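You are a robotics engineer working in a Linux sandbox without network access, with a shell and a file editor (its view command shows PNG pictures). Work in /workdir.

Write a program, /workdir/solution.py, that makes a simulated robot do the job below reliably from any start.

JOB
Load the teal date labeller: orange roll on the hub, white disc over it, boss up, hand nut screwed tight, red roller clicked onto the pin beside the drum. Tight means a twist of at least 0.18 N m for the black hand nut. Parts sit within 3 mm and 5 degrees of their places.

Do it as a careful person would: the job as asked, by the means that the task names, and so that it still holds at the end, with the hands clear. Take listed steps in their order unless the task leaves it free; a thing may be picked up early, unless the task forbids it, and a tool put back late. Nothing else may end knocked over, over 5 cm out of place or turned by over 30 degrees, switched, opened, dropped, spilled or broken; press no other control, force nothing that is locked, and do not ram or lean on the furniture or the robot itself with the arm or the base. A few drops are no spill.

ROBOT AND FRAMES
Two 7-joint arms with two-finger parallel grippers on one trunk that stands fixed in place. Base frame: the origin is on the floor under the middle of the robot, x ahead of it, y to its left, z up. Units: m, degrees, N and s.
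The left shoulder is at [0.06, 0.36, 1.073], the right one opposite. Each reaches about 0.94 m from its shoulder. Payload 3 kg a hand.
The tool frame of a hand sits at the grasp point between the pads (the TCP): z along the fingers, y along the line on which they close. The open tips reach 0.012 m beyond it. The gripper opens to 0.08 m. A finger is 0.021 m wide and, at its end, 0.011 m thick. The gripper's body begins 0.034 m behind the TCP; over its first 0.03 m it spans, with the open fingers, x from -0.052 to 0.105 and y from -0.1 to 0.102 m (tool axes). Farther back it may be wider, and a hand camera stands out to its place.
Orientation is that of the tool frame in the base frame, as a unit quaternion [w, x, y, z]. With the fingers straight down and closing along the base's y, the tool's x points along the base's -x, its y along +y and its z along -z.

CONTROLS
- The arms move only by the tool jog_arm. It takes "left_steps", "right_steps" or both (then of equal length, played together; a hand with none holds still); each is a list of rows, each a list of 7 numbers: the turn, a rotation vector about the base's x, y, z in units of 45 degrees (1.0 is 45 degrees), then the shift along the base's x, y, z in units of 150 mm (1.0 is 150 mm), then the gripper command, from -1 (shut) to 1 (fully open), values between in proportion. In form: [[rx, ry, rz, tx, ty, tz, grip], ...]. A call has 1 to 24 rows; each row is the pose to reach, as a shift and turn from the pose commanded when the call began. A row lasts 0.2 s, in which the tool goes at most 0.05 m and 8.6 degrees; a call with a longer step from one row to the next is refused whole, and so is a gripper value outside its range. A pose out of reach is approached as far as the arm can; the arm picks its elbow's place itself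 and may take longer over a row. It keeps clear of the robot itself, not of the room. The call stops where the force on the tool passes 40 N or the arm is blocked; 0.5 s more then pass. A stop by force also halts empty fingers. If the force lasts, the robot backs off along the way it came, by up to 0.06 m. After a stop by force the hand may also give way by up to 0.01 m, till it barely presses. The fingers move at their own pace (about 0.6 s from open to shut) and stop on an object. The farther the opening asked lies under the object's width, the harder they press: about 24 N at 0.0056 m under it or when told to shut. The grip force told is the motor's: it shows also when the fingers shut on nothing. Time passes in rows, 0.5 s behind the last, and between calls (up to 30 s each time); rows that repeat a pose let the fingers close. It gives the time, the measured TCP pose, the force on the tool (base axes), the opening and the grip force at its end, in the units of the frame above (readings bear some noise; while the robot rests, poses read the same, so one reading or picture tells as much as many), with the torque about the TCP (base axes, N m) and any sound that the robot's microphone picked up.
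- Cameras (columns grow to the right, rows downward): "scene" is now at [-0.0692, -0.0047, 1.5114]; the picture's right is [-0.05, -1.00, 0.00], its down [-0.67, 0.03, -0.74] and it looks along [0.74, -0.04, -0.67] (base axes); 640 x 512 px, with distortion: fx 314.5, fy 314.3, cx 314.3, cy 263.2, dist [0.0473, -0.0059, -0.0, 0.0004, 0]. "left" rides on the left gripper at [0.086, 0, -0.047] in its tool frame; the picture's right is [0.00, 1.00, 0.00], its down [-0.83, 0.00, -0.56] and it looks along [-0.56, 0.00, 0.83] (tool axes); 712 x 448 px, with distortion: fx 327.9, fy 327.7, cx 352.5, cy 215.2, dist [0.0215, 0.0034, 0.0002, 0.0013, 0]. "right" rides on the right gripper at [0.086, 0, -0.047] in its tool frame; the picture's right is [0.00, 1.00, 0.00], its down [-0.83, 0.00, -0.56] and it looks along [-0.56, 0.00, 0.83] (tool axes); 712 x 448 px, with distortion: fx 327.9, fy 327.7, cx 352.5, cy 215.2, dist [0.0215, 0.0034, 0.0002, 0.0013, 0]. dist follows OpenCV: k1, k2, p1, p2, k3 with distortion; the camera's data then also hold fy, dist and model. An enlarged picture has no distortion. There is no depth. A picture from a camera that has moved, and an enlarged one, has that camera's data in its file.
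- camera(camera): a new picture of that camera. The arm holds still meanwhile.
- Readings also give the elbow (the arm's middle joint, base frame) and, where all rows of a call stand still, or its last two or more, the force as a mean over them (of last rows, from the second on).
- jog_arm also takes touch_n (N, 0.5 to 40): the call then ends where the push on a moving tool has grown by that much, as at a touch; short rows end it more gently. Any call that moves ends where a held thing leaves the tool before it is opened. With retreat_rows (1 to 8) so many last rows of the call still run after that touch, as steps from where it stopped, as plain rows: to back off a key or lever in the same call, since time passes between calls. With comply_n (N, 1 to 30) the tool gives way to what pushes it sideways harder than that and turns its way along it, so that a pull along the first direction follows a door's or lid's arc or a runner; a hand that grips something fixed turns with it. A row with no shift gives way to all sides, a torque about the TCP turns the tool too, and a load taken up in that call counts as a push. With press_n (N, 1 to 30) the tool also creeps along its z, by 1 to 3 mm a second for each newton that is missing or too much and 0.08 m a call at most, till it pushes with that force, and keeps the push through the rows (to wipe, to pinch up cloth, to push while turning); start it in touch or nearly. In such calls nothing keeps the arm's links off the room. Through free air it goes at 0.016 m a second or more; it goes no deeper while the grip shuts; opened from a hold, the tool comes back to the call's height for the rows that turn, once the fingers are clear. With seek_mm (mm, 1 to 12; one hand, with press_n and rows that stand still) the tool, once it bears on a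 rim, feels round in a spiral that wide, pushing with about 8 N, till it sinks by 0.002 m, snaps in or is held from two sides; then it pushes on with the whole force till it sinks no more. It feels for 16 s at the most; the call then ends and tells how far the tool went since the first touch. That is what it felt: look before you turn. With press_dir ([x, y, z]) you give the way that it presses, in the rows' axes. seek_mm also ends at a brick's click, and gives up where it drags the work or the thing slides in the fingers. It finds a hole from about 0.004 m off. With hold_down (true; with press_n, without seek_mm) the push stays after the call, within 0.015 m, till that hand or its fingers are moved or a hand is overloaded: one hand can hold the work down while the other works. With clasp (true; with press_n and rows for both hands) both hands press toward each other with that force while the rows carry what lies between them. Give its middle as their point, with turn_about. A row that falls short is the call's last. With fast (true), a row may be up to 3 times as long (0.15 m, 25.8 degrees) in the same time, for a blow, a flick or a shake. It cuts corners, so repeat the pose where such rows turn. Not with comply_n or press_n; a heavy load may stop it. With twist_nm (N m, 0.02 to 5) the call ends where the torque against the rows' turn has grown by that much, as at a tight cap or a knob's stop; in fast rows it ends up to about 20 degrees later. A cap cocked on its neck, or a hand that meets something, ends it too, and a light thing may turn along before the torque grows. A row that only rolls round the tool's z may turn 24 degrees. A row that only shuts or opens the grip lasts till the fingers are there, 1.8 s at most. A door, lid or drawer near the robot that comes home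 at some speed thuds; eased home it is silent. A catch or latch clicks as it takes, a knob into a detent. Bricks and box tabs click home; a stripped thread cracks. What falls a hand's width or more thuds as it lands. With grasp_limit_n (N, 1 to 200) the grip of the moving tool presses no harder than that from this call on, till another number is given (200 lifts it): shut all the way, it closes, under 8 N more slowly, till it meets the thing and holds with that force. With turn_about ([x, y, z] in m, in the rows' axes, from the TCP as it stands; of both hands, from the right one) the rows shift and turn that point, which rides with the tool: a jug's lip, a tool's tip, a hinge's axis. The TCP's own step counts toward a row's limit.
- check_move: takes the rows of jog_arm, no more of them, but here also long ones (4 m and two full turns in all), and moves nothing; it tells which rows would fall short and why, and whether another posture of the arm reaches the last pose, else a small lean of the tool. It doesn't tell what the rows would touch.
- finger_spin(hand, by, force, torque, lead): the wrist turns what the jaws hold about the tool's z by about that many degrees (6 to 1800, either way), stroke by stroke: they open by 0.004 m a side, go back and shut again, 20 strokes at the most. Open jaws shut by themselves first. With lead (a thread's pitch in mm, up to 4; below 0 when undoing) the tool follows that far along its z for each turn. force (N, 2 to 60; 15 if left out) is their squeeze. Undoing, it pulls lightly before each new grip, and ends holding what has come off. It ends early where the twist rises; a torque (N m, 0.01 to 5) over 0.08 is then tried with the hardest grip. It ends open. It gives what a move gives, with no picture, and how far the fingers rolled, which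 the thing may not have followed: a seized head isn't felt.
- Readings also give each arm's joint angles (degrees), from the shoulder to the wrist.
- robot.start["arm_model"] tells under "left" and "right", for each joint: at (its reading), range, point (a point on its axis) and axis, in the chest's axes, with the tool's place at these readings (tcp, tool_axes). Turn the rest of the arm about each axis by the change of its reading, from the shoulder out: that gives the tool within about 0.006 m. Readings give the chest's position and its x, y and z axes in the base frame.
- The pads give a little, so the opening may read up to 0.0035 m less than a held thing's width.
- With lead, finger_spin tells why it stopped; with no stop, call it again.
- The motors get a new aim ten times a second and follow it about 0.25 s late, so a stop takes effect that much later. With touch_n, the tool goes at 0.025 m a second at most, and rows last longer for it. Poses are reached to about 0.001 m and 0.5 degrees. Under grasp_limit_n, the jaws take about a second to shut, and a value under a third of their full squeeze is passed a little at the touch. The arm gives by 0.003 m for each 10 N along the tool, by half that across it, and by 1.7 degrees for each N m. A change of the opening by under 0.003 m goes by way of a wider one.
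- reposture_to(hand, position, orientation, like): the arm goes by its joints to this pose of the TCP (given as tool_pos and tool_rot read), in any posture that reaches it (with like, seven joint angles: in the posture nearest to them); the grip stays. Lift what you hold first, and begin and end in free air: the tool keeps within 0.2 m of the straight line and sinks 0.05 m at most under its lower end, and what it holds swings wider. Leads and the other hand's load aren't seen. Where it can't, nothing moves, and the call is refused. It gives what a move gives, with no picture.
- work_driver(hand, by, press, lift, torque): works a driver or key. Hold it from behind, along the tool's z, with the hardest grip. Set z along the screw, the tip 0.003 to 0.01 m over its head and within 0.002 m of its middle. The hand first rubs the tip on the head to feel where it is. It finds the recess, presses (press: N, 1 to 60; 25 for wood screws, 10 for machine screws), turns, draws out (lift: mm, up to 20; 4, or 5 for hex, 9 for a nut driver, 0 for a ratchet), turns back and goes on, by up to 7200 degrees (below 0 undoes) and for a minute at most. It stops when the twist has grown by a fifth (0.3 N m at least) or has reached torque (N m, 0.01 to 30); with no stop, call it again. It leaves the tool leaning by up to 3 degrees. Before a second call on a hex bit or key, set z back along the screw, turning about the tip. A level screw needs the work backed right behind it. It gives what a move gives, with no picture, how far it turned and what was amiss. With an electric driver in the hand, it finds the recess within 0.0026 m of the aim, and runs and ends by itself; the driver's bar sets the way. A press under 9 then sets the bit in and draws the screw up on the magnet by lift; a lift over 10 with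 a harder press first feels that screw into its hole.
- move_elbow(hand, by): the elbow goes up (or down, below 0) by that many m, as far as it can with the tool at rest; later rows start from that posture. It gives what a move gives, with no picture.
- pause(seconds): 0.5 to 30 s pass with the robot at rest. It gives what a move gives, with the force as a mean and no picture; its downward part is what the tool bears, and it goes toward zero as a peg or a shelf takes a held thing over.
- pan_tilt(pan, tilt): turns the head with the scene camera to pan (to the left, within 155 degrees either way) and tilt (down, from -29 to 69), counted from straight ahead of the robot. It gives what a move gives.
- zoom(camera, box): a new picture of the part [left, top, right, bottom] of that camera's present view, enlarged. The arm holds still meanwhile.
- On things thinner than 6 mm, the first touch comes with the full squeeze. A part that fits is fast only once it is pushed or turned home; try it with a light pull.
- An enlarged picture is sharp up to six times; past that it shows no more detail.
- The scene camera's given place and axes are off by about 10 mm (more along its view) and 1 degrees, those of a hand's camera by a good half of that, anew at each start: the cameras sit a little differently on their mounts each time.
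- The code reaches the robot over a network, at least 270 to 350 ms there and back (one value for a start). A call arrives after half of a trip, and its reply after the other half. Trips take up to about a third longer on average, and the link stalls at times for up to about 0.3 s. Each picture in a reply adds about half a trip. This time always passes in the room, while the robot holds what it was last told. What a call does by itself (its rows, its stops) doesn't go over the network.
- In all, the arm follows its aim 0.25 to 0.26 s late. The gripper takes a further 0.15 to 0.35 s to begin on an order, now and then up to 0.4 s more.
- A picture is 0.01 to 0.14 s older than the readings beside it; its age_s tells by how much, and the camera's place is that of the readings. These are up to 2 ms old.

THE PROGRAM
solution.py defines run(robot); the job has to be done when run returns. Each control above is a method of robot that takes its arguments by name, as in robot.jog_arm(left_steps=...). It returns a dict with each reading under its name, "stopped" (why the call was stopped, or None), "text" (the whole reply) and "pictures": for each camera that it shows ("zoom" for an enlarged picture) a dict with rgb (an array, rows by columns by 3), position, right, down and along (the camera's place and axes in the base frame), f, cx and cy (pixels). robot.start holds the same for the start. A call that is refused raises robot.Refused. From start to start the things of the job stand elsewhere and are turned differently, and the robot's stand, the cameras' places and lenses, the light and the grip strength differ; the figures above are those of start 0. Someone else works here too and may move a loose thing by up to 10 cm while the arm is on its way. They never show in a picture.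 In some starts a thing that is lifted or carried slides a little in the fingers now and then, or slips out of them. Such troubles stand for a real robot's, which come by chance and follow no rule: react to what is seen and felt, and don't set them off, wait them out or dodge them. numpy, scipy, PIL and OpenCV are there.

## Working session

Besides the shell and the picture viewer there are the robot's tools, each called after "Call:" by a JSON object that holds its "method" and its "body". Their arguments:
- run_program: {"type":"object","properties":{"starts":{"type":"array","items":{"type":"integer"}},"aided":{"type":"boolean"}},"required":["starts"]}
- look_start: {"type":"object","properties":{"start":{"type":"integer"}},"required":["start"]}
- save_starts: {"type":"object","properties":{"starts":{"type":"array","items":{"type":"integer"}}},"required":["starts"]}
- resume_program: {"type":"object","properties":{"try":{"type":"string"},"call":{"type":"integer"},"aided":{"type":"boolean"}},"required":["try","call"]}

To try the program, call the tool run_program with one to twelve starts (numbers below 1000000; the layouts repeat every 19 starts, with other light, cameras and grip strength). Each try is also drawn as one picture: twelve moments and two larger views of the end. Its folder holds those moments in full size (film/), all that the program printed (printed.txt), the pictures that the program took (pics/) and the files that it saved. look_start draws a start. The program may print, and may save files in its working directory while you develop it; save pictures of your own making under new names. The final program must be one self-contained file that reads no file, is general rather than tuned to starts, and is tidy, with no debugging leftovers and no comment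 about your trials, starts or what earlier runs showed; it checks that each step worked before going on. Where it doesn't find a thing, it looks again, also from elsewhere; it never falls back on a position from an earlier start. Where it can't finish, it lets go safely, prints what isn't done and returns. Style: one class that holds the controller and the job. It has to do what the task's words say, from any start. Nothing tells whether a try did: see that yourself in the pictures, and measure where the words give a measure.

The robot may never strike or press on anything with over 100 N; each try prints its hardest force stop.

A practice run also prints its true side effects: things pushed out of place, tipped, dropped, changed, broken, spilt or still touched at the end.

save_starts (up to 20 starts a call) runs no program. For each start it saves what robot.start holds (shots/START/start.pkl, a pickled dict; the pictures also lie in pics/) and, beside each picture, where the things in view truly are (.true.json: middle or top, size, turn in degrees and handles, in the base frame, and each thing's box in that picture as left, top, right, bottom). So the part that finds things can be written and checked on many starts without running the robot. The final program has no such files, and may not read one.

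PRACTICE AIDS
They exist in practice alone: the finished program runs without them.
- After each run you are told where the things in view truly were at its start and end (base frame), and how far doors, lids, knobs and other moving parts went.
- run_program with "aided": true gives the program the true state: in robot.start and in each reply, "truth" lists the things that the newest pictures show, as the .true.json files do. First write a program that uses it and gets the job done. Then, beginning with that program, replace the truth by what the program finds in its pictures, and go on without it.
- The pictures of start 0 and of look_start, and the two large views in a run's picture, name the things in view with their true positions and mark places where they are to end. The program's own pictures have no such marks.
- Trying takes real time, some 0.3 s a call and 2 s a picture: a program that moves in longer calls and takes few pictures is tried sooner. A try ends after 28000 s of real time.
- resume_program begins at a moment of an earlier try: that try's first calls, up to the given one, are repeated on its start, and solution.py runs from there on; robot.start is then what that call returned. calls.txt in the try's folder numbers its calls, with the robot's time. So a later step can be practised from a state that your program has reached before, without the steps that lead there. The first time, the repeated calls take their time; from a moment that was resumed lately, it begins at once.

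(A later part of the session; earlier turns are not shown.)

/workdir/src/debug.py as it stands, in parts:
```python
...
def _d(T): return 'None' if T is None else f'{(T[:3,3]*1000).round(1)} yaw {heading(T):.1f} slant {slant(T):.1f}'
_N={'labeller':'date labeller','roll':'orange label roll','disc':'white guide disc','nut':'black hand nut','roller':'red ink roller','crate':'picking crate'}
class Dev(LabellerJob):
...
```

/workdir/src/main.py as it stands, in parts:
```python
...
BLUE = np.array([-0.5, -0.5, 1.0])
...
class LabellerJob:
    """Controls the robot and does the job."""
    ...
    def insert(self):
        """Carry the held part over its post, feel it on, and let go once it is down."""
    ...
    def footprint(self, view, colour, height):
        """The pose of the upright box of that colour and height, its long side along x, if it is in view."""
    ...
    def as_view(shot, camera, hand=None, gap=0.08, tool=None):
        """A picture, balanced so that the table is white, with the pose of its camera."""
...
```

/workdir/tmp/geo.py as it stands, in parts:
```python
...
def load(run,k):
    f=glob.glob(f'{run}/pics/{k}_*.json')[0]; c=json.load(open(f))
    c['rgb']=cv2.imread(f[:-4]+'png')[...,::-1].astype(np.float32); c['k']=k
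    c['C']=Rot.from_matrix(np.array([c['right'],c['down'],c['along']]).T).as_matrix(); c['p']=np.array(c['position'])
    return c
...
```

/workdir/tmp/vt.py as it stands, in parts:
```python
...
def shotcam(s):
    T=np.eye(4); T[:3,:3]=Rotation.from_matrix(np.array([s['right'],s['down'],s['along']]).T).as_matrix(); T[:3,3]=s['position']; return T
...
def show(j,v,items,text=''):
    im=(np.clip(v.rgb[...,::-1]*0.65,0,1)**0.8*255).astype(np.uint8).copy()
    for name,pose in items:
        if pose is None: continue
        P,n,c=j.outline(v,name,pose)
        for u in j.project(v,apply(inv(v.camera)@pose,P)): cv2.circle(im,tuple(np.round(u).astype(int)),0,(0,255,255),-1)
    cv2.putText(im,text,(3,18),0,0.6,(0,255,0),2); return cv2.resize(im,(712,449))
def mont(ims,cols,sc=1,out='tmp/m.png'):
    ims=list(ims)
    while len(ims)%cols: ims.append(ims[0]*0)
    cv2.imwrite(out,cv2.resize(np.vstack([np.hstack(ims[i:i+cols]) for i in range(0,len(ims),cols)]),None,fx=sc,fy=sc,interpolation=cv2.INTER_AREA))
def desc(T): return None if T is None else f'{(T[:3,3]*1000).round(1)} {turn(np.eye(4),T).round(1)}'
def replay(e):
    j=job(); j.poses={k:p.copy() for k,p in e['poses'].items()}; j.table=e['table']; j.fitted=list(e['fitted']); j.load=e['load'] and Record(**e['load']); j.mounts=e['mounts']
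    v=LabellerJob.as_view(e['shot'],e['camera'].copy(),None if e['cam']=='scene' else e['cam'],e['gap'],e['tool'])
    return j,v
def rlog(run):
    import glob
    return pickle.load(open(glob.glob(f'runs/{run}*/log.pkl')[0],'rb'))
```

```bash
cd /workdir && sed -n 141,213p runs/013_start1/printed.txt | sed -e 's/T\[[^]]*\]//' -e 's/stopped in row \([0-9]*\) (\w* hand):/STOP \1/' | cut -c1-200; grep -h "LOAD" runs/013*/printed.txt; grep -h "crate\|table 0" runs/013*/printed.txt
```

```text
Done: put the disc over the roll.
   c99 t190.7 r n2  at [607.  -51.9 963.3] yaw 29 err [ 0.1 -0.1  0. ] 0.1 F[0.0, -1.1, 0.8]  gap 0.0801 0.1  
   c100 t192.2 r n3  at [ 608.   -52.2 1070.5] yaw 29 err [ 1.  -0.3 -0.2] 0.2 F[0.5, 0.8, 0.1]  gap 0.0801 0.0  
   c101 t194.5 r n6  at [ 458.7 -219.5 1070.5] yaw 19 err [-1.9 -0.2 -0.2] 0.2 F[-0.8, 0.1, 0.7]  gap 0.0801 0.1  
  LOOK 24 c102 right look_from_above
  fit labeller [follow_labeller] [605.  -96.7 850.7] yaw -91.9 slant 0.0 share 0.97 moved [1.4 0.9 0. ] truth [0.604, -0.098, 0.887] yaw -92.0 tilt 0 [0.85, 0.924]
  find nut [ 544.  -261.1  850.7] yaw 14.3 slant 0.0 truth [0.543, -0.262, 0.858] yaw -119.0 tilt 0 [0.85, 0.867]
  find roller [ 742.7 -174.3  850.6] yaw -0.0 slant 0.0 truth [0.74, -0.176, 0.87] yaw -135.0 tilt 0 [0.85, 0.89]
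  PLAN nut right lean 0 right 1.7s
   c103 t198.9 r n2  at [ 458.6 -219.3 1070.4] yaw 19 err [-0.1  0.2 -0.1] 0.3 F[-0.5, 0.9, 0.5]  gap 0.0518 0.1  
   c104 t200.6 r n4  at [ 544.7 -261.5 1071.4] yaw 42 err [ 0.7 -0.4  1. ] 0.1 F[-0.2, -0.4, 0.7]  gap 0.0518 0.1  
   c105 t202.3 r n4  at [ 544.1 -261.9  916. ] yaw 42 err [ 0.1 -0.8  0.3] 0.2 F[-1.0, 0.4, 0.4]  gap 0.0518 0.0  
  LOOK 25 c106 right pick
  fit nut [place_part] [ 542.3 -261.9  850.7] yaw 16.3 slant 0.0 share 1.00 moved [ 0.3  0.2 -0.1] truth [0.543, -0.262, 0.858] yaw -119.0 tilt 0 [0.85, 0.867]
   c107 t204.3 r n3  at [ 542.1 -260.7  883.7] yaw 42 err [-0.2  1.2  0. ] 0.1 F[-0.2, -1.1, 0.3]  gap 0.0518 0.0  
   c108 t205.4 r n1  at [ 542.  -262.2  883.3] yaw 42 err [-0.3 -0.3 -0.4] 0.1 F[0.2, -0.8, 0.3]  gap 0.0518 0.1  
   c109 t206.4 r n1  at [ 542.9 -262.3  883.1] yaw 42 err [ 0.6 -0.4 -0.6] 0.4 F[-0.1, 0.4, -0.3]  gap 0.0518 0.1  
   c110 t207.5 r n1  at [ 541.9 -261.3  884.5] yaw 42 err [-0.4  0.6  0.8] 0.2 F[0.1, 0.4, 0.2]  gap 0.0518 0.0  
   c111 t208.5 r n1  at [ 542.9 -262.1  883.6] yaw 41 err [ 0.6 -0.2 -0.1] 0.1 F[0.1, -0.5, -0.7]  gap 0.0518 0.0  
   c112 t210.1 r n1 {'touch_n': 4} at [ 542.4 -262.6  866.3] yaw 41 err [ 0.1 -0.7  0.6] 0.1 F[0.1, -0.8, 0.8]  gap 0.0518 0.2  
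  LOOK 26 c113 right pick
  fit nut [place_part] [ 542.4 -261.6  850.1] yaw 16.3 slant 0.0 share 1.00 moved [ 0.1  0.3 -0.5] truth [0.543, -0.262, 0.858] yaw -119.0 tilt 0 [0.85, 0.867]
   c114 t211.8 r n1  at [ 542.4 -260.9  865. ] yaw 41 err [ 0.   0.7 -0.1] 0.4 F[-0.3, 0.3, 0.2]  gap 0.0518 0.1  
   c115 t212.9 r n1  at [ 542.3 -261.8  865. ] yaw 41 err [-0.1 -0.2 -0.1] 0.2 F[-0.5, -0.9, 0.0]  gap 0.0518 0.1  
   c116 t214.7 r n2  at [ 542.4 -261.8  864.9] yaw 41 err [ 0.1  0.  -0.1] 0.0 F[-0.3, 0.2, 0.2]  gap 0.0304 38.5  
   c117 t216.6 r n5  at [ 541.9 -261.5  914.6] yaw 41 err [-0.5  0.1 -0.5] 0.2 F[0.6, 0.1, 0.1]  gap 0.0304 38.4  
   c118 t218.0 r n2  at [ 541.8 -261.5  953.9] yaw 41 err [-0.1  0.   0.4] 0.0 F[0.5, 0.5, 0.7]  gap 0.0305 39.0  
   c119 t221.0 r n11  at [607.  -52.7 952.5] yaw 30 err [ 0.6 -0.9 -1. ] 0.5 F[0.5, -0.2, -0.3]  gap 0.0305 39.3  
  LOOK 27 c120 right hover
  fit nut [measure_load] [606.3 -52.3 938.2] yaw 3.6 slant 0.7 share 0.99 moved [-0.9  0.3  0.5] truth [0.607, -0.052, 0.946] yaw -131.0 tilt 0 [0.938, 0.955]
  LOAD nut change [ 0.6  0.7 -0.5] [0.3 0.5 0.8] now [ 0.4  0.7 14.3]
  fit labeller [follow_labeller] [603.9 -97.8 850.7] yaw -92.0 slant 0.0 share 0.82 moved [-1.1 -1.1  0. ] truth [0.604, -0.098, 0.887] yaw -92.0 tilt 0 [0.85, 0.924]
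   c121 t222.7 r n1  at [605.7 -52.5 942.8] yaw 29 err [-0.4  0.9  0.8] 0.3 F[0.5, 0.5, -0.2]  gap 0.0305 39.1  
   c122 t223.7 r n1  at [606.2 -53.8 941.5] yaw 29 err [ 0.1 -0.4 -0.5] 0.5 F[-0.4, -0.6, -0.8]  gap 0.0305 39.1  
   c123 t224.8 r n1  at [605.6 -53.9 942. ] yaw 29 err [-0.5 -0.5  0. ] 0.3 F[0.1, 0.5, 0.0]  gap 0.0305 38.4  
   c124 t225.9 r n1  at [606.7 -53.  942.3] yaw 30 err [0.6 0.4 0.3] 0.3 F[0.6, -0.3, -0.6]  gap 0.0305 38.9  
   c125 t227.0 r n1  at [606.7 -52.7 942.2] yaw 30 err [0.6 0.7 0.2] 0.3 F[0.0, 0.6, -0.7]  gap 0.0305 38.6  
   c126 t242.9 r n2 {'press_n': 10, 'seek_mm': 3, 'press_dir': [0, 0, -1]} at [597.2 -52.2 934.7] yaw 31 err [-9.5  0.5 -7.5] 1.2 F[2.4, -5.5, 2.6]  gap 0.0304 38.7  {'the right tool went since the fi
  LOOK 28 c127 right insert
  fit nut [measure_load] [596.7 -51.6 920.4] yaw 2.7 slant 0.7 share 0.87 moved [ 0.1  0.1 -0. ] truth [0.597, -0.052, 0.928] yaw -132.0 tilt 0 [0.92, 0.937]
  LOAD nut change [-0.1  0.1  0. ] [-0.2  0.9  1.8] now [ 0.3  0.8 14.3]
The nut has not gone home; lifting it again.
   c128 t244.7 r n2  at [595.2 -50.4 943. ] yaw 31 err [-2.   1.8 -8. ] 1.2 F[0.3, -0.4, -17.2]  gap 0.0305 38.9  
   c129 t246.0 r n1  at [595.9 -49.7 959.8] yaw 31 err [0.7 0.7 6.8] 0.3 F[1.2, 0.0, -15.5]  gap 0.0304 38.9  
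   c130 t247.1 r n1  at [605.5 -53.3 952.8] yaw 29 err [-0.3  0.2 -0.2] 0.8 F[-0.4, 0.1, -0.3]  gap 0.0306 39.1  
  LOOK 29 c131 right hover
  fit nut [measure_load] [604.2 -52.9 938.4] yaw 2.4 slant 5.7 share 0.75 moved [-0.9 -0.2 -0.1] truth [0.606, -0.053, 0.945] yaw -133.0 tilt 11 [0.933, 0.956]
  fit nut [measure_load] [606.4 -51.8 937.2] yaw 1.7 slant 9.8 share 0.91 moved [-0.9 -0.2  0.5] truth [0.606, -0.053, 0.945] yaw -133.0 tilt 11 [0.933, 0.956]
  LOAD nut change [-1.6  0.2  1.3] [ -0.6 -10.2   0.1] now [-1.3  1.  15.6]
  fit labeller [follow_labeller] [603.1 -98.7 850.7] yaw -90.5 slant 0.0 share 0.17 moved [-0.8 -0.9  0. ] truth [0.603, -0.08, 0.887] yaw -91.0 tilt 0 [0.85, 0.924]
   c132 t250.1 r n6  at [ 605.5  -54.1 1070.9] yaw 29 err [ 0.  -0.8  0.2] 0.3 F[1.1, -0.6, -0.6]  gap 0.0306 39.4  
   c133 t252.6 r n8  at [ 495.2 -148.2 1070. ] yaw 26 err [-0.6  1.7 -0.7] 0.2 F[-0.3, 0.9, -0.5]  gap 0.0306 39.3  
  LOOK 30 c134 right look_from_above
  fit labeller [follow_labeller] [602.  -97.9 850.7] yaw -90.4 slant 0.0 share 0.37 moved [-1.8 -0.2  0. ] truth [0.603, -0.08, 0.887] yaw -91.0 tilt 0 [0.85, 0.924]
  fit labeller [follow_labeller] [602.1 -79.1 850.7] yaw -90.3 slant 0.0 share 0.91 moved [-0.  0.  0.] truth [0.603, -0.08, 0.887] yaw -91.0 tilt 0 [0.85, 0.924]
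  find roller [ 740.8 -174.6  850.7] yaw -0.0 slant 0.0 truth [0.74, -0.176, 0.87] yaw -135.0 tilt 0 [0.85, 0.89]
   c135 t256.0 r n8  at [ 604.   -35.1 1070.5] yaw 31 err [ 0.2 -0.8  0.5] 0.2 F[-0.5, 0.1, -0.7]  gap 0.0306 38.7  
   c136 t258.1 r n6  at [603.6 -33.8 955.2] yaw 31 err [-0.2  0.5  0.9] 0.2 F[-0.1, 0.2, 0.6]  gap 0.0306 39.3  
  LOOK 31 c137 right hover
  fit nut [measure_load] [602.1 -33.5 939.6] yaw 3.1 slant 0.8 share 0.91 moved [-0.1  0.1 -0. ] truth [0.603, -0.034, 0.948] yaw -132.0 tilt 3 [0.938, 0.957]
  LOAD nut change [0.  0.1 0. ] [-0.8  0.3 -0.4] now [-1.3  1.1 15.6]
  fit labeller [follow_labeller] [602.8 -79.5 850.7] yaw -90.4 slant 0.0 share 0.90 moved [ 0.7 -0.4  0. ] truth [0.603, -0.08, 0.887] yaw -91.0 tilt 0 [0.85, 0.924]
   c138 t259.8 r n1  at [604.  -35.  943.4] yaw 31 err [-0.4 -0.4  0.1] 0.3 F[0.0, -0.5, 0.6]  gap 0.0306 39.1  
   c139 t260.9 r n1  at [604.3 -34.9 943.2] yaw 31 err [-0.1 -0.3 -0.1] 0.3 F[-0.7, -0.6, 0.2]  gap 0.0306 39.3  
   c140 t267.6 r n2 {'press_n': 10, 'seek_mm': 3, 'press_dir': [0, 0, -1]} at [603.9 -34.4 935.9] yaw 31 err [-0.4  0.5 -7.3] 0.4 F[-0.3, 0.4, 0.7]  gap 0.0305 39.5 STOP 2 it sank and bears again, or 
  LOOK 32 c141 right insert
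  fit nut [measure_load] [602.8 -34.2 920.3] yaw 2.5 slant 0.7 share 0.92 moved [ 0.1  0.1 -0. ] truth [0.604, -0.035, 0.928] yaw -132.0 tilt 0 [0.92, 0.937]
  LOAD nut change [-0.1 -0.  -0. ] [-0.1  0.7  0.9] now [-1.4  1.1 15.6]
   c142 t269.8 r n2  at [603.9 -34.4 935.8] yaw 31 err [ 0.   0.  -0.1] 0.3 F[0.0, 0.6, 0.8]  gap 0.0425 0.0  
   c143 t271.5 r n4  at [604.5 -34.6 985.6] yaw 31 err [ 0.6 -0.2 -0.2] 0.1 F[0.5, 0.5, -0.3]  gap 0.0425 0.1  
  LOOK 33 c144 right insert
  fit nut [place_part] [602.9 -34.7 920.3] yaw 2.7 slant 0.7 share 1.00 moved [ 0.1 -0.4  0. ] truth [0.604, -0.035, 0.928] yaw -132.0 tilt 0 [0.92, 0.937]
Done: put the nut on the stud.
  LOAD roll change [-0.4  0.2  0.3] [-0.4  0.8 -0. ] now [-0.2  0.2 19.9]
  LOAD roll change [ 0.9  0.3 -0.9] [ 0.4 -0.2 -0. ] now [ 0.7  0.5 19. ]
  LOAD disc change [ 0.3  0.5 -0.6] [ 0.2 -0.   0. ] now [ 0.4  0.5 18.2]
  LOAD disc change [ 0.1  0.1 -0.1] [-0.   0.3  0. ] now [ 0.5  0.6 18.1]
  LOAD nut change [ 1.4 -0.5 -0.5] [-0.2  0.3 -0.6] now [ 0.9 -0.5 14.7]
  LOAD nut change [ 0.5 -0.1 -0.4] [-0.1  0.6  1.5] now [ 1.5 -0.6 14.3]
  LOAD roll change [ 0.1 -0.1  0.2] [ 0.1 -0.2 -0. ] now [-0.3 -0.1 19.8]
  LOAD roll change [ 0.1  0.  -0. ] [ 0.1  0.3 -0. ] now [-0.2 -0.1 19.8]
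  LOAD disc change [-0.1  0.8 -0.2] [ 0.4 -0.1 -0. ] now [-0.3  0.8 17.5]
  LOAD disc change [ 0.4 -0.  -0.2] [0.1 0.5 0. ] now [ 0.1  0.8 17.3]
  LOAD nut change [ 0.6  0.7 -0.5] [0.3 0.5 0.8] now [ 0.4  0.7 14.3]
  LOAD nut change [-0.1  0.1  0. ] [-0.2  0.9  1.8] now [ 0.3  0.8 14.3]
  LOAD nut change [-1.6  0.2  1.3] [ -0.6 -10.2   0.1] now [-1.3  1.  15.6]
  LOAD nut change [0.  0.1 0. ] [-0.8  0.3 -0.4] now [-1.3  1.1 15.6]
  LOAD nut change [-0.1 -0.  -0. ] [-0.1  0.7  0.9] now [-1.4  1.1 15.6]
  LOAD roll change [-0.1  0.6  0.1] [ 0.1 -0.2  0. ] now [-0.1  0.6 20.2]
  LOAD roll change [-0.1  0.  -0.1] [ 0.4  0.1 -0. ] now [-0.1  0.7 20.1]
  LOAD disc change [-0.1  0.5  0. ] [0.2 0.  0. ] now [-0.   0.5 18. ]
  LOAD disc change [ 0.2  0.1 -0. ] [-0.1  0.3  0. ] now [ 0.1  0.6 18. ]
  LOAD nut change [ 0.8  0.8 -0.4] [0.3 0.5 0.2] now [-0.   0.8 14.4]
  LOAD nut change [-0.1  0.1  0. ] [-0.1  0.4  0.4] now [-0.1  0.8 14.4]
  LOAD roll change [ 1.8 -0.3 -0.9] [ 0.3  1.  -0. ] now [ 1.6 -0.3 18.6]
  LOAD roll change [-0.9 -0.2  0.4] [-0.1  1.1 -0. ] now [ 0.8 -0.5 19. ]
  LOAD disc change [-0.4 -0.4 -0.2] [-0.2 -0.4  0. ] now [-0.5 -0.4 17.5]
  LOAD disc change [-0. -0.  0.] [ 0.1 -0.1 -0. ] now [-0.5 -0.4 17.5]
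  LOAD nut change [ 1.6  0.6 -0.8] [ 0.4  0.2 -1.4] now [ 4.1  0.6 14.8]
  LOAD nut change [ 1.2  0.2 -1. ] [-0.2  1.  -4.1] now [ 5.3  0.8 13.8]
  table 0.8472
  fit crate walls [map_crate] [1023.   -95.3  847.2] yaw -178.8 slant 0.0 share 0.53 moved [-26.4   5.9   0. ] 
  felt table 0.8505
  table 0.8505
  table 0.8505
  table 0.8522
  fit crate walls [map_crate] [ 971.6 -191.1  852.2] yaw -179.9 slant 0.0 share 0.57 moved [2.1 3.1 0. ] 
  felt table 0.8507
  table 0.8507
  table 0.8507
  table 0.8478
  fit crate walls [map_crate] [1022.4  -33.1  847.8] yaw 179.9 slant 0.0 share 0.50 moved [-16.2  10.9   0. ] 
  felt table 0.8506
  table 0.8506
  table 0.8506
  table 0.8544
  fit crate walls [map_crate] [1088.9 -108.2  854.4] yaw 88.6 slant 0.0 share 0.13 moved [ -4.3 -11.5   0. ] 
  felt table 0.8504
  table 0.8504
  table 0.8504
```

```bash
cd /workdir && sed -n 148,196p runs/013_start4/printed.txt | sed -e 's/T\[[^]]*\]//' -e 's/stopped in row \([0-9]*\) (\w* hand):/STOP \1/' | cut -c1-200; cat > tmp/cr.py <<'E'
import sys; sys.path.insert(0,'tmp')
from vt import *
run=sys.argv[1]; log=rlog(run); ims=[]
C=log[7]['poses']['crate']
for i in range(6):
    j,v=replay(log[i]); ims.append(show(j,v,[('crate walls',C)],str(i)))
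    if i==0: print(desc(j.footprint(v,BLUE,0.17)))
print([e['truth'].get('picking crate') for e in log][-1])
mont(ims,3,0.85)
E
python3 tmp/cr.py 013_start4
```

```text
Done: put the disc over the roll.
   c111 t189.9 l n3  at [ 630.1   18.2 1073.1] yaw -31 err [ 1.5 -1.9  2.7] 0.0 F[0.4, 0.0, -0.1]  gap 0.0368 0.0  
   c112 t193.2 l n12  at [ 401.4  402.  1198.3] yaw -0 err [ 1.4  2.  -1.7] 0.3 F[0.1, -0.1, -0.3]  gap 0.0368 0.0  
   c113 t196.6 r n8  at [ 480.  -112.6 1071.6] yaw 30 err [-3.   0.6  1.2] 0.1 F[0.2, 0.7, 0.4]  gap 0.0796 0.1  
  LOOK 23 c114 right look_from_above
  fit labeller [follow_labeller] [634.2 -25.9 850.4] yaw -88.2 slant 0.0 share 0.96 moved [0.9 0.9 0. ] truth [0.633, -0.027, 0.887] yaw -88.0 tilt 0 [0.85, 0.924]
  find nut [540.7 -77.7 850.4] yaw 33.2 slant 0.0 truth [0.54, -0.078, 0.858] yaw 167.0 tilt 0 [0.85, 0.867]
  find roller [ 616.  -165.8  850.3] yaw -0.0 slant 0.0 truth [0.615, -0.166, 0.87] yaw -17.0 tilt 0 [0.85, 0.89]
  PLAN nut right lean 7 right 1.8s
   c115 t201.0 r n2  at [ 479.9 -112.6 1071.8] yaw 30 err [-0.1  0.   0.2] 0.0 F[-0.4, -0.2, 0.0]  gap 0.0521 0.0  
   c116 t202.8 r n4  at [ 541.9  -78.2 1069.4] yaw 10 err [ 1.2 -0.5 -1. ] 0.2 F[0.1, 0.7, 0.3]  gap 0.0521 0.1  
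   c117 t204.8 r n4  at [542.5 -77.3 917.4] yaw 11 err [1.8 0.4 0.8] 0.2 F[-0.5, 0.0, 0.6]  gap 0.0521 0.0  
  LOOK 24 c118 right pick
  fit nut [place_part] [540.9 -77.1 850.7] yaw 31.4 slant 0.0 share 0.98 moved [0.2 0.6 0.3] truth [0.54, -0.078, 0.858] yaw 167.0 tilt 0 [0.85, 0.867]
   c119 t207.6 r n3  at [540.3 -77.  885.7] yaw 10 err [-0.6  0.1  0.8] 0.2 F[0.3, 0.1, -0.3]  gap 0.0521 0.0  
   c120 t208.7 r n1  at [540.4 -78.  884.4] yaw 10 err [-0.5 -0.9 -0.5] 0.5 F[-0.1, -0.5, -0.4]  gap 0.0521 0.1  
   c121 t209.7 r n1  at [540.9 -76.5 884.7] yaw 11 err [ 0.   0.6 -0.2] 0.7 F[0.0, 0.9, 0.7]  gap 0.0521 0.0  
   c122 t210.7 r n1  at [540.8 -77.8 884.6] yaw 10 err [-0.1 -0.7 -0.3] 0.5 F[0.0, 0.2, 0.9]  gap 0.0521 0.0  
   c123 t211.8 r n1  at [540.9 -77.  884.1] yaw 10 err [ 0.   0.1 -0.8] 0.4 F[-0.5, -0.9, 1.0]  gap 0.0521 0.0  
   c124 t213.3 r n1 {'touch_n': 4} at [540.8 -76.9 867.7] yaw 10 err [-0.1  0.2  0.8] 0.4 F[0.2, -0.6, 0.3]  gap 0.0521 0.1  
  LOOK 25 c125 right pick
  fit nut [place_part] [541.7 -77.1 850.6] yaw 31.3 slant 0.0 share 0.81 moved [-0.2  0.  -0.1] truth [0.54, -0.078, 0.858] yaw 167.0 tilt 0 [0.85, 0.867]
   c126 t214.9 r n1  at [542.  -77.6 865.2] yaw 10 err [ 0.3 -0.5 -1.6] 0.3 F[-0.4, 0.2, 0.5]  gap 0.0521 0.1  
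   c127 t215.9 r n1  at [540.6 -76.8 867.3] yaw 10 err [-1.1  0.3  0.5] 0.3 F[0.8, 0.2, -0.1]  gap 0.0521 0.0  
   c128 t217.0 r n1  at [542.5 -77.5 867.3] yaw 10 err [ 0.8 -0.4  0.5] 0.4 F[0.6, -0.5, 0.5]  gap 0.0521 0.2  
   c129 t218.0 r n1  at [542.1 -77.6 867.3] yaw 10 err [ 0.4 -0.5  0.5] 0.4 F[-0.2, -0.1, -0.3]  gap 0.0521 0.1  
   c130 t219.1 r n1  at [542.2 -76.3 866.4] yaw 11 err [ 0.5  0.8 -0.4] 0.6 F[0.6, 0.0, -0.6]  gap 0.0521 0.1  
   c131 t221.2 r n2  at [542.1 -76.3 866.4] yaw 11 err [-0.1  0.   0. ] 0.1 F[-0.5, 0.4, 0.1]  gap 0.0307 32.6  
   c132 t223.0 r n5  at [542.6 -78.1 916.3] yaw 10 err [ 0.9 -1.  -0.5] 0.2 F[0.2, 0.0, -0.7]  gap 0.0307 33.1  
   c133 t224.4 r n2  at [539.9 -77.8 954.4] yaw 10 err [-2.7  0.3  0.2] 0.0 F[0.3, 0.0, -0.8]  gap 0.0307 33.0  
   c134 t226.7 r n7  at [634.3  21.6 954.3] yaw 33 err [1.1 2.2 0.1] 0.4 F[-0.5, -0.3, 0.5]  gap 0.0307 32.7  
  LOOK 26 c135 right hover
  fit nut [measure_load] [632.   20.8 939.1] yaw 54.9 slant 0.5 share 0.82 moved [-1.8 -0.4  0.6] truth [0.632, 0.02, 0.946] yaw -171.0 tilt 0 [0.938, 0.955]
  LOAD nut change [ 1.6  0.6 -0.8] [ 0.4  0.2 -1.4] now [ 4.1  0.6 14.8]
  fit labeller [follow_labeller] [634.4 -26.2 850.4] yaw -88.3 slant 0.0 share 0.67 moved [ 0.3 -0.3  0. ] truth [0.633, -0.027, 0.887] yaw -88.0 tilt 0 [0.85, 0.924]
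   c136 t228.3 r n1  at [635.   20.4 943.1] yaw 34 err [-0.4  1.   0.5] 0.4 F[-0.1, -0.3, -0.2]  gap 0.0307 32.7  
   c137 t229.5 r n1  at [635.7  18.7 942.6] yaw 34 err [ 0.3 -0.7 -0. ] 0.3 F[0.2, 0.2, 0.5]  gap 0.0307 33.3  
   c138 t230.5 r n1  at [635.8  18.8 942.5] yaw 33 err [ 0.4 -0.6 -0.1] 0.6 F[0.5, -0.3, -0.2]  gap 0.0307 32.5  
   c139 t231.5 r n1  at [635.6  18.7 942.1] yaw 34 err [ 0.2 -0.7 -0.5] 0.2 F[-0.8, 0.2, -1.0]  gap 0.0307 33.7  
   c140 t232.6 r n1  at [634.6  19.5 942.1] yaw 33 err [-0.8  0.1 -0.5] 0.3 F[-0.8, 0.1, 0.9]  gap 0.0307 33.0  
   c141 t250.5 r n2 {'press_n': 10, 'seek_mm': 3, 'press_dir': [0, 0, -1]} at [635.   20.4 935.8] yaw 29 err [ 0.4  0.9 -6.3] 3.8 F[5.5, 4.6, 6.8]  gap 0.0303 30.9  {'the right tool went since the fir
  LOOK 27 c142 right insert
  fit nut [measure_load] [631.6  19.4 921.4] yaw 55.2 slant 0.7 share 0.86 moved [-1.2 -0.5  0.9] truth [0.632, 0.019, 0.928] yaw -168.0 tilt 0 [0.92, 0.937]
  LOAD nut change [ 1.2  0.2 -1. ] [-0.2  1.  -4.1] now [ 5.3  0.8 13.8]
   c143 t253.1 r n2  at [635.   20.4 935.7] yaw 29 err [ 0.   0.  -0.1] 0.2 F[0.5, -0.5, -0.7]  gap 0.0423 0.1  
   c144 t254.7 r n4  at [633.8  18.  981. ] yaw 29 err [-1.2 -2.4 -4.7] 0.4 F[-1.0, -0.1, 0.2]  gap 0.0423 0.1  
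  LOOK 28 c145 right insert
  fit nut [place_part] [631.9  19.5 921.2] yaw 56.7 slant 0.7 share 0.95 moved [ 0.3  0.1 -0.2] truth [0.632, 0.019, 0.928] yaw -168.0 tilt 0 [0.92, 0.937]
Done: put the nut on the stud.
[1111.9  -85.   850. ] [ 0.   0.  88.3]
{'name': 'picking crate', 'centre': [1.025, -0.095, 0.935], 'size': [0.4, 0.3, 0.17], 'yaw': 0.0, 'tilt': 0, 'foot_top_z': [0.85, 1.02], 'handles': [[0.83, -0.095, 1.005], [1.22, -0.095, 1.005]]}
```

View /workdir/tmp/m.png

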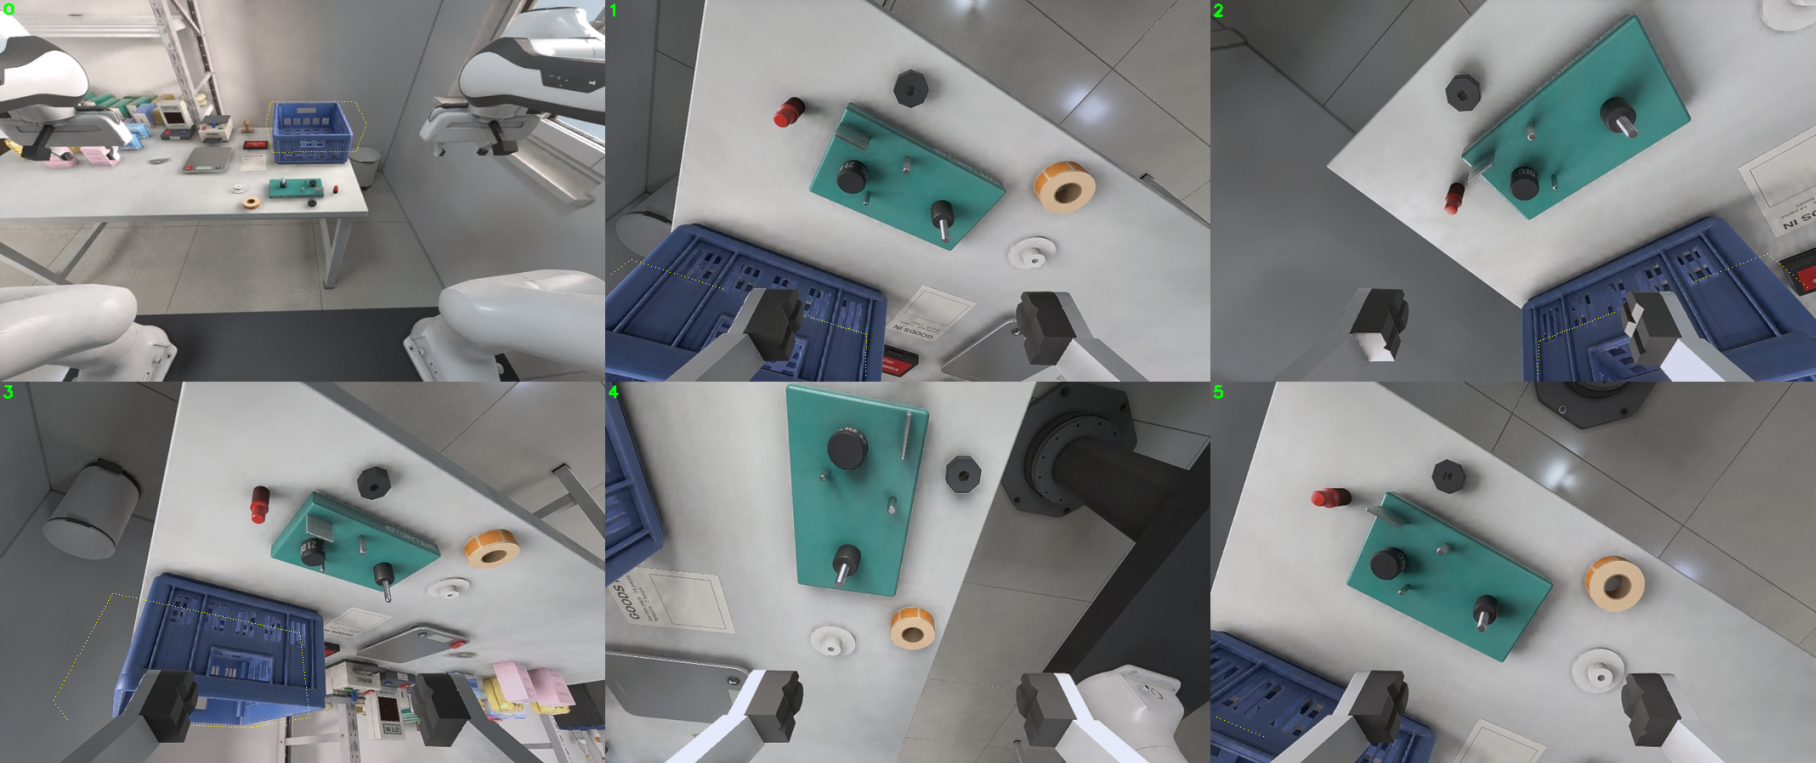

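```bash
cd /workdir && cat > tmp/cm.py <<'E'
import sys,glob; sys.path.insert(0,'tmp')
from vt import *
ims=[]
for run in sys.argv[1:]:
    log=rlog(run)
    for i in (0,1,3):
        j,v=replay(log[i]); r,g,b=cv2.GaussianBlur(v.rgb,(0,0),1.0).transpose(2,0,1)
        m=(b - g > 0.33 * b + 0.02) & (g > 0.9 * r); m2=(b-g>0.2*b+0.02)&(g>0.9*r)
        im=(np.clip(v.rgb[...,::-1]*0.65,0,1)**0.8*255).astype(np.uint8); im[m2]=(0,200,0); im[m]=(0,0,255)
        if i==0: im=im[100:300,330:650]
        ims.append(cv2.resize(im,(712,449)))
mont(ims,3,0.7)
E
python3 tmp/cm.py 013_start4 013_start0 013_start1 013_start2
```

```text
(no output)
```

View /workdir/tmp/m.png

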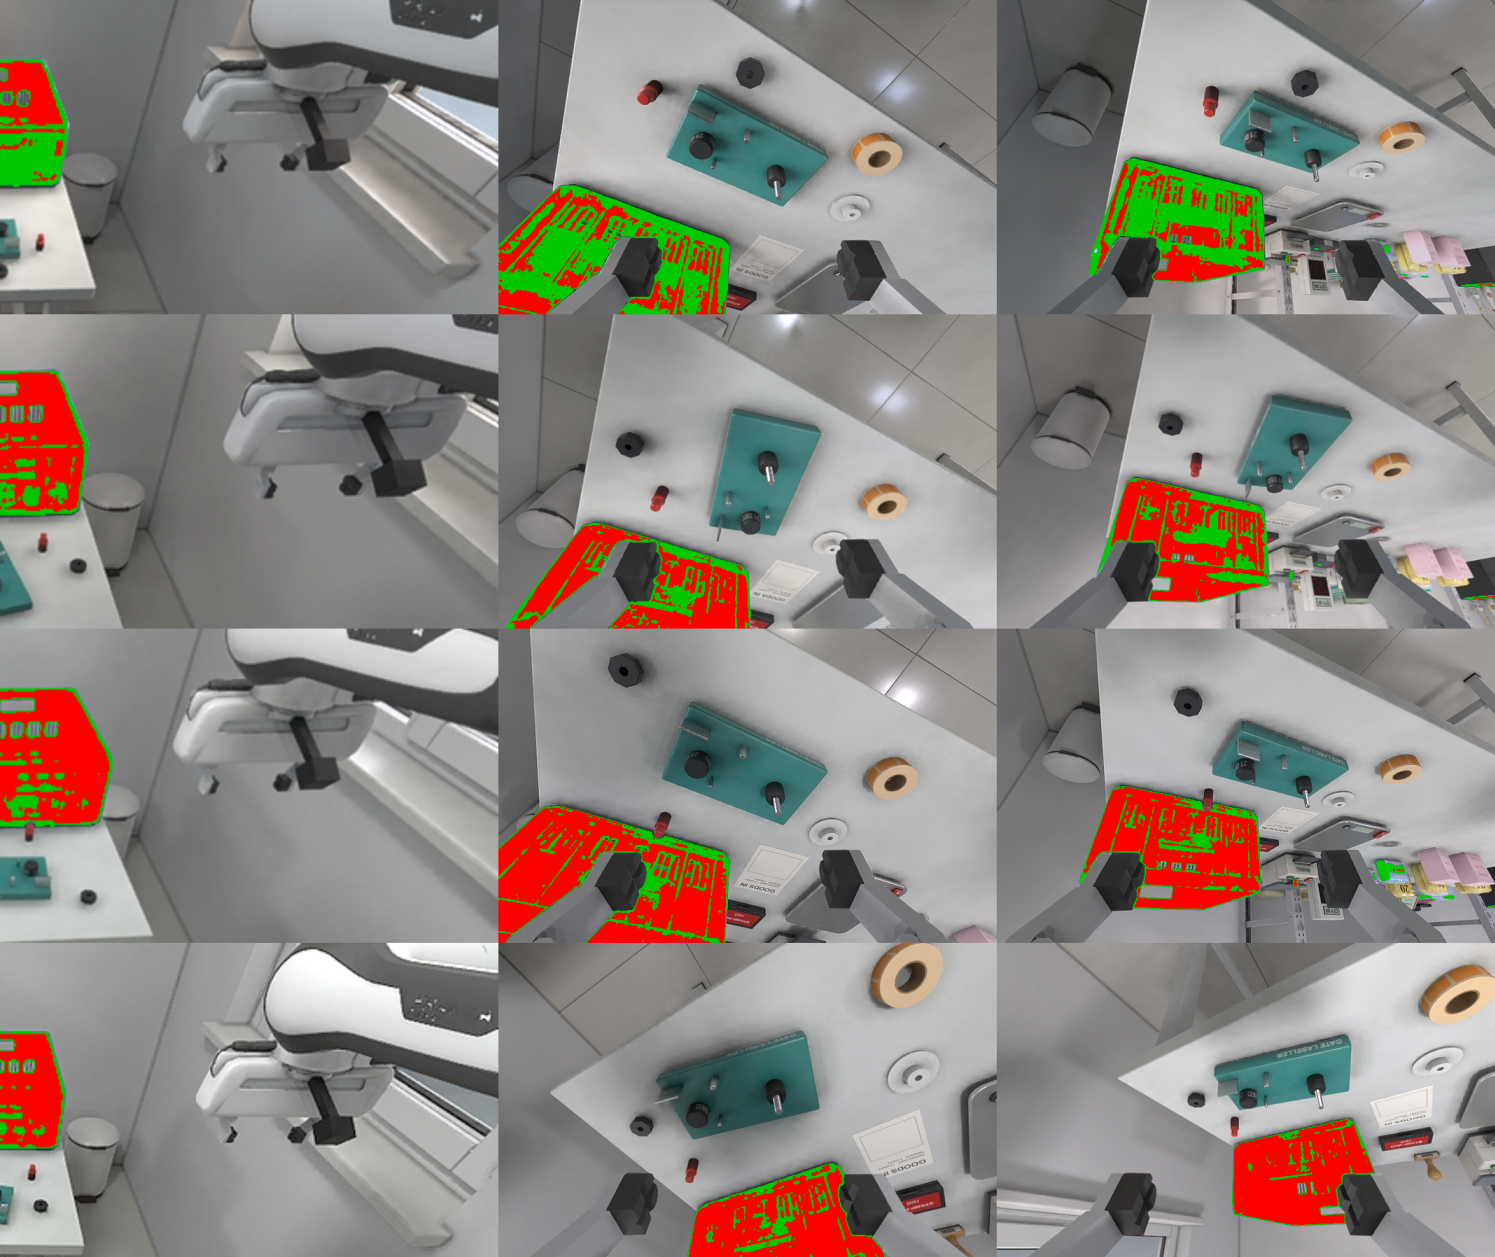

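```bash
cd /workdir && cat > tmp/col.py <<'E'
import sys,glob,json; sys.path.insert(0,'tmp')
from vt import *
for s in range(19):
    st=pickle.load(open(f'shots/{s}/start.pkl','rb')); out=f'{s:2d} '
    for cam in ('scene','left','right'):
        sh=st['pictures'][cam]; v=LabellerJob.as_view(sh,shotcam(sh))
        r,g,b=cv2.GaussianBlur(v.rgb,(0,0),1.0).transpose(2,0,1)
        for nm,loose,val in (('blue',(b-g>0.12*b+0.02)&(g>0.9*r),(b-g-0.02)/np.maximum(b,.01)),('teal',(g-r>0.15*g+0.02)&(b>0.6*g)&(b<1.2*g),(g-r-0.02)/np.maximum(g,.01))):
            n,lab,stt,_=cv2.connectedComponentsWithStats(loose.astype(np.uint8))
            if n<2 or stt[1:,4].max()<800: out+=f'{cam[0]} {nm} --------------- '; continue
            k=1+stt[1:,4].argmax(); m=cv2.erode((lab==k).astype(np.uint8),np.ones((5,5)))>0
            if m.sum()<50: out+=f'{cam[0]} {nm} --------------- '; continue
            out+=f'{cam[0]} {nm} {np.percentile(val[m],5):.2f} {np.median(val[m]):.2f} {np.median((b/g)[m]):.2f}  '
    print(out)
E
python3 tmp/col.py
```

```text
 0 s blue 0.30 0.35 1.62  s teal 0.46 0.53 0.95  l blue 0.29 0.36 1.67  l teal 0.42 0.54 0.97  r blue 0.30 0.35 1.62  r teal 0.38 0.49 0.98  
 1 s blue 0.30 0.36 1.65  s teal 0.39 0.53 0.96  l blue 0.29 0.35 1.64  l teal 0.23 0.39 0.99  r blue 0.31 0.36 1.64  r teal 0.33 0.53 0.98  
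 2 s blue 0.30 0.35 1.64  s teal 0.40 0.53 0.95  l blue 0.31 0.36 1.68  l teal 0.35 0.51 0.96  r blue 0.31 0.36 1.66  r teal 0.39 0.52 0.97  
 3 s blue 0.27 0.36 1.65  s teal 0.41 0.55 0.94  l blue 0.30 0.35 1.66  l teal 0.19 0.37 0.97  r blue 0.31 0.36 1.63  r teal 0.31 0.54 0.97  
 4 s blue 0.27 0.31 1.54  s teal 0.40 0.53 0.93  l blue 0.25 0.30 1.52  l teal 0.17 0.35 0.97  r blue 0.28 0.33 1.59  r teal 0.35 0.54 0.96  
 5 s blue 0.31 0.35 1.64  s teal --------------- l blue 0.31 0.36 1.68  l teal 0.28 0.40 0.98  r blue 0.33 0.37 1.67  r teal 0.44 0.55 0.98  
 6 s blue 0.31 0.36 1.65  s teal 0.46 0.54 0.96  l blue 0.28 0.34 1.62  l teal 0.18 0.22 0.98  r blue 0.31 0.36 1.64  r teal 0.38 0.53 0.97  
 7 s blue 0.30 0.36 1.66  s teal 0.46 0.55 0.96  l blue 0.29 0.35 1.64  l teal 0.19 0.29 0.99  r blue 0.31 0.37 1.66  r teal 0.40 0.53 0.97  
 8 s blue 0.31 0.36 1.64  s teal 0.40 0.52 0.96  l blue 0.30 0.35 1.64  l teal 0.20 0.35 0.97  r blue 0.33 0.37 1.67  r teal 0.34 0.54 0.98  
 9 s blue 0.31 0.36 1.65  s teal 0.39 0.52 0.97  l blue 0.30 0.36 1.66  l teal 0.23 0.39 0.98  r blue 0.31 0.36 1.63  r teal 0.44 0.52 0.97  
10 s blue 0.30 0.35 1.64  s teal 0.39 0.50 0.96  l blue 0.29 0.36 1.67  l teal 0.20 0.34 0.97  r blue 0.30 0.37 1.66  r teal 0.42 0.52 0.96  
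11 s blue 0.32 0.36 1.65  s teal --------------- l blue 0.32 0.36 1.67  l teal 0.38 0.52 0.97  r blue 0.32 0.38 1.68  r teal 0.43 0.54 0.99  
12 s blue 0.28 0.37 1.66  s teal 0.43 0.56 0.97  l blue 0.28 0.35 1.65  l teal 0.18 0.34 0.98  r blue 0.31 0.36 1.65  r teal 0.39 0.55 0.97  
13 s blue 0.30 0.36 1.65  s teal 0.42 0.52 0.96  l blue 0.29 0.35 1.65  l teal 0.18 0.24 1.01  r blue 0.31 0.37 1.66  r teal 0.36 0.54 0.96  
14 s blue 0.30 0.35 1.64  s teal 0.45 0.53 0.97  l blue 0.28 0.35 1.65  l teal 0.26 0.34 1.01  r blue 0.32 0.36 1.64  r teal 0.39 0.53 0.99  
15 s blue 0.30 0.36 1.66  s teal 0.42 0.53 0.96  l blue 0.26 0.35 1.66  l teal 0.17 0.26 0.99  r blue 0.30 0.36 1.66  r teal 0.41 0.55 0.97  
16 s blue 0.31 0.35 1.60  s teal 0.41 0.53 0.97  l blue 0.24 0.34 1.61  l teal 0.17 0.30 0.98  r blue 0.30 0.35 1.60  r teal 0.32 0.55 0.97  
17 s blue 0.29 0.37 1.65  s teal 0.45 0.55 0.96  l blue 0.31 0.36 1.66  l teal 0.36 0.54 0.97  r blue 0.30 0.36 1.64  r teal 0.39 0.50 0.97  
18 s blue 0.31 0.35 1.61  s teal 0.43 0.54 0.95  l blue 0.27 0.34 1.62  l teal 0.19 0.37 0.96  r blue 0.34 0.38 1.68  r teal 0.43 0.55 1.00  
```

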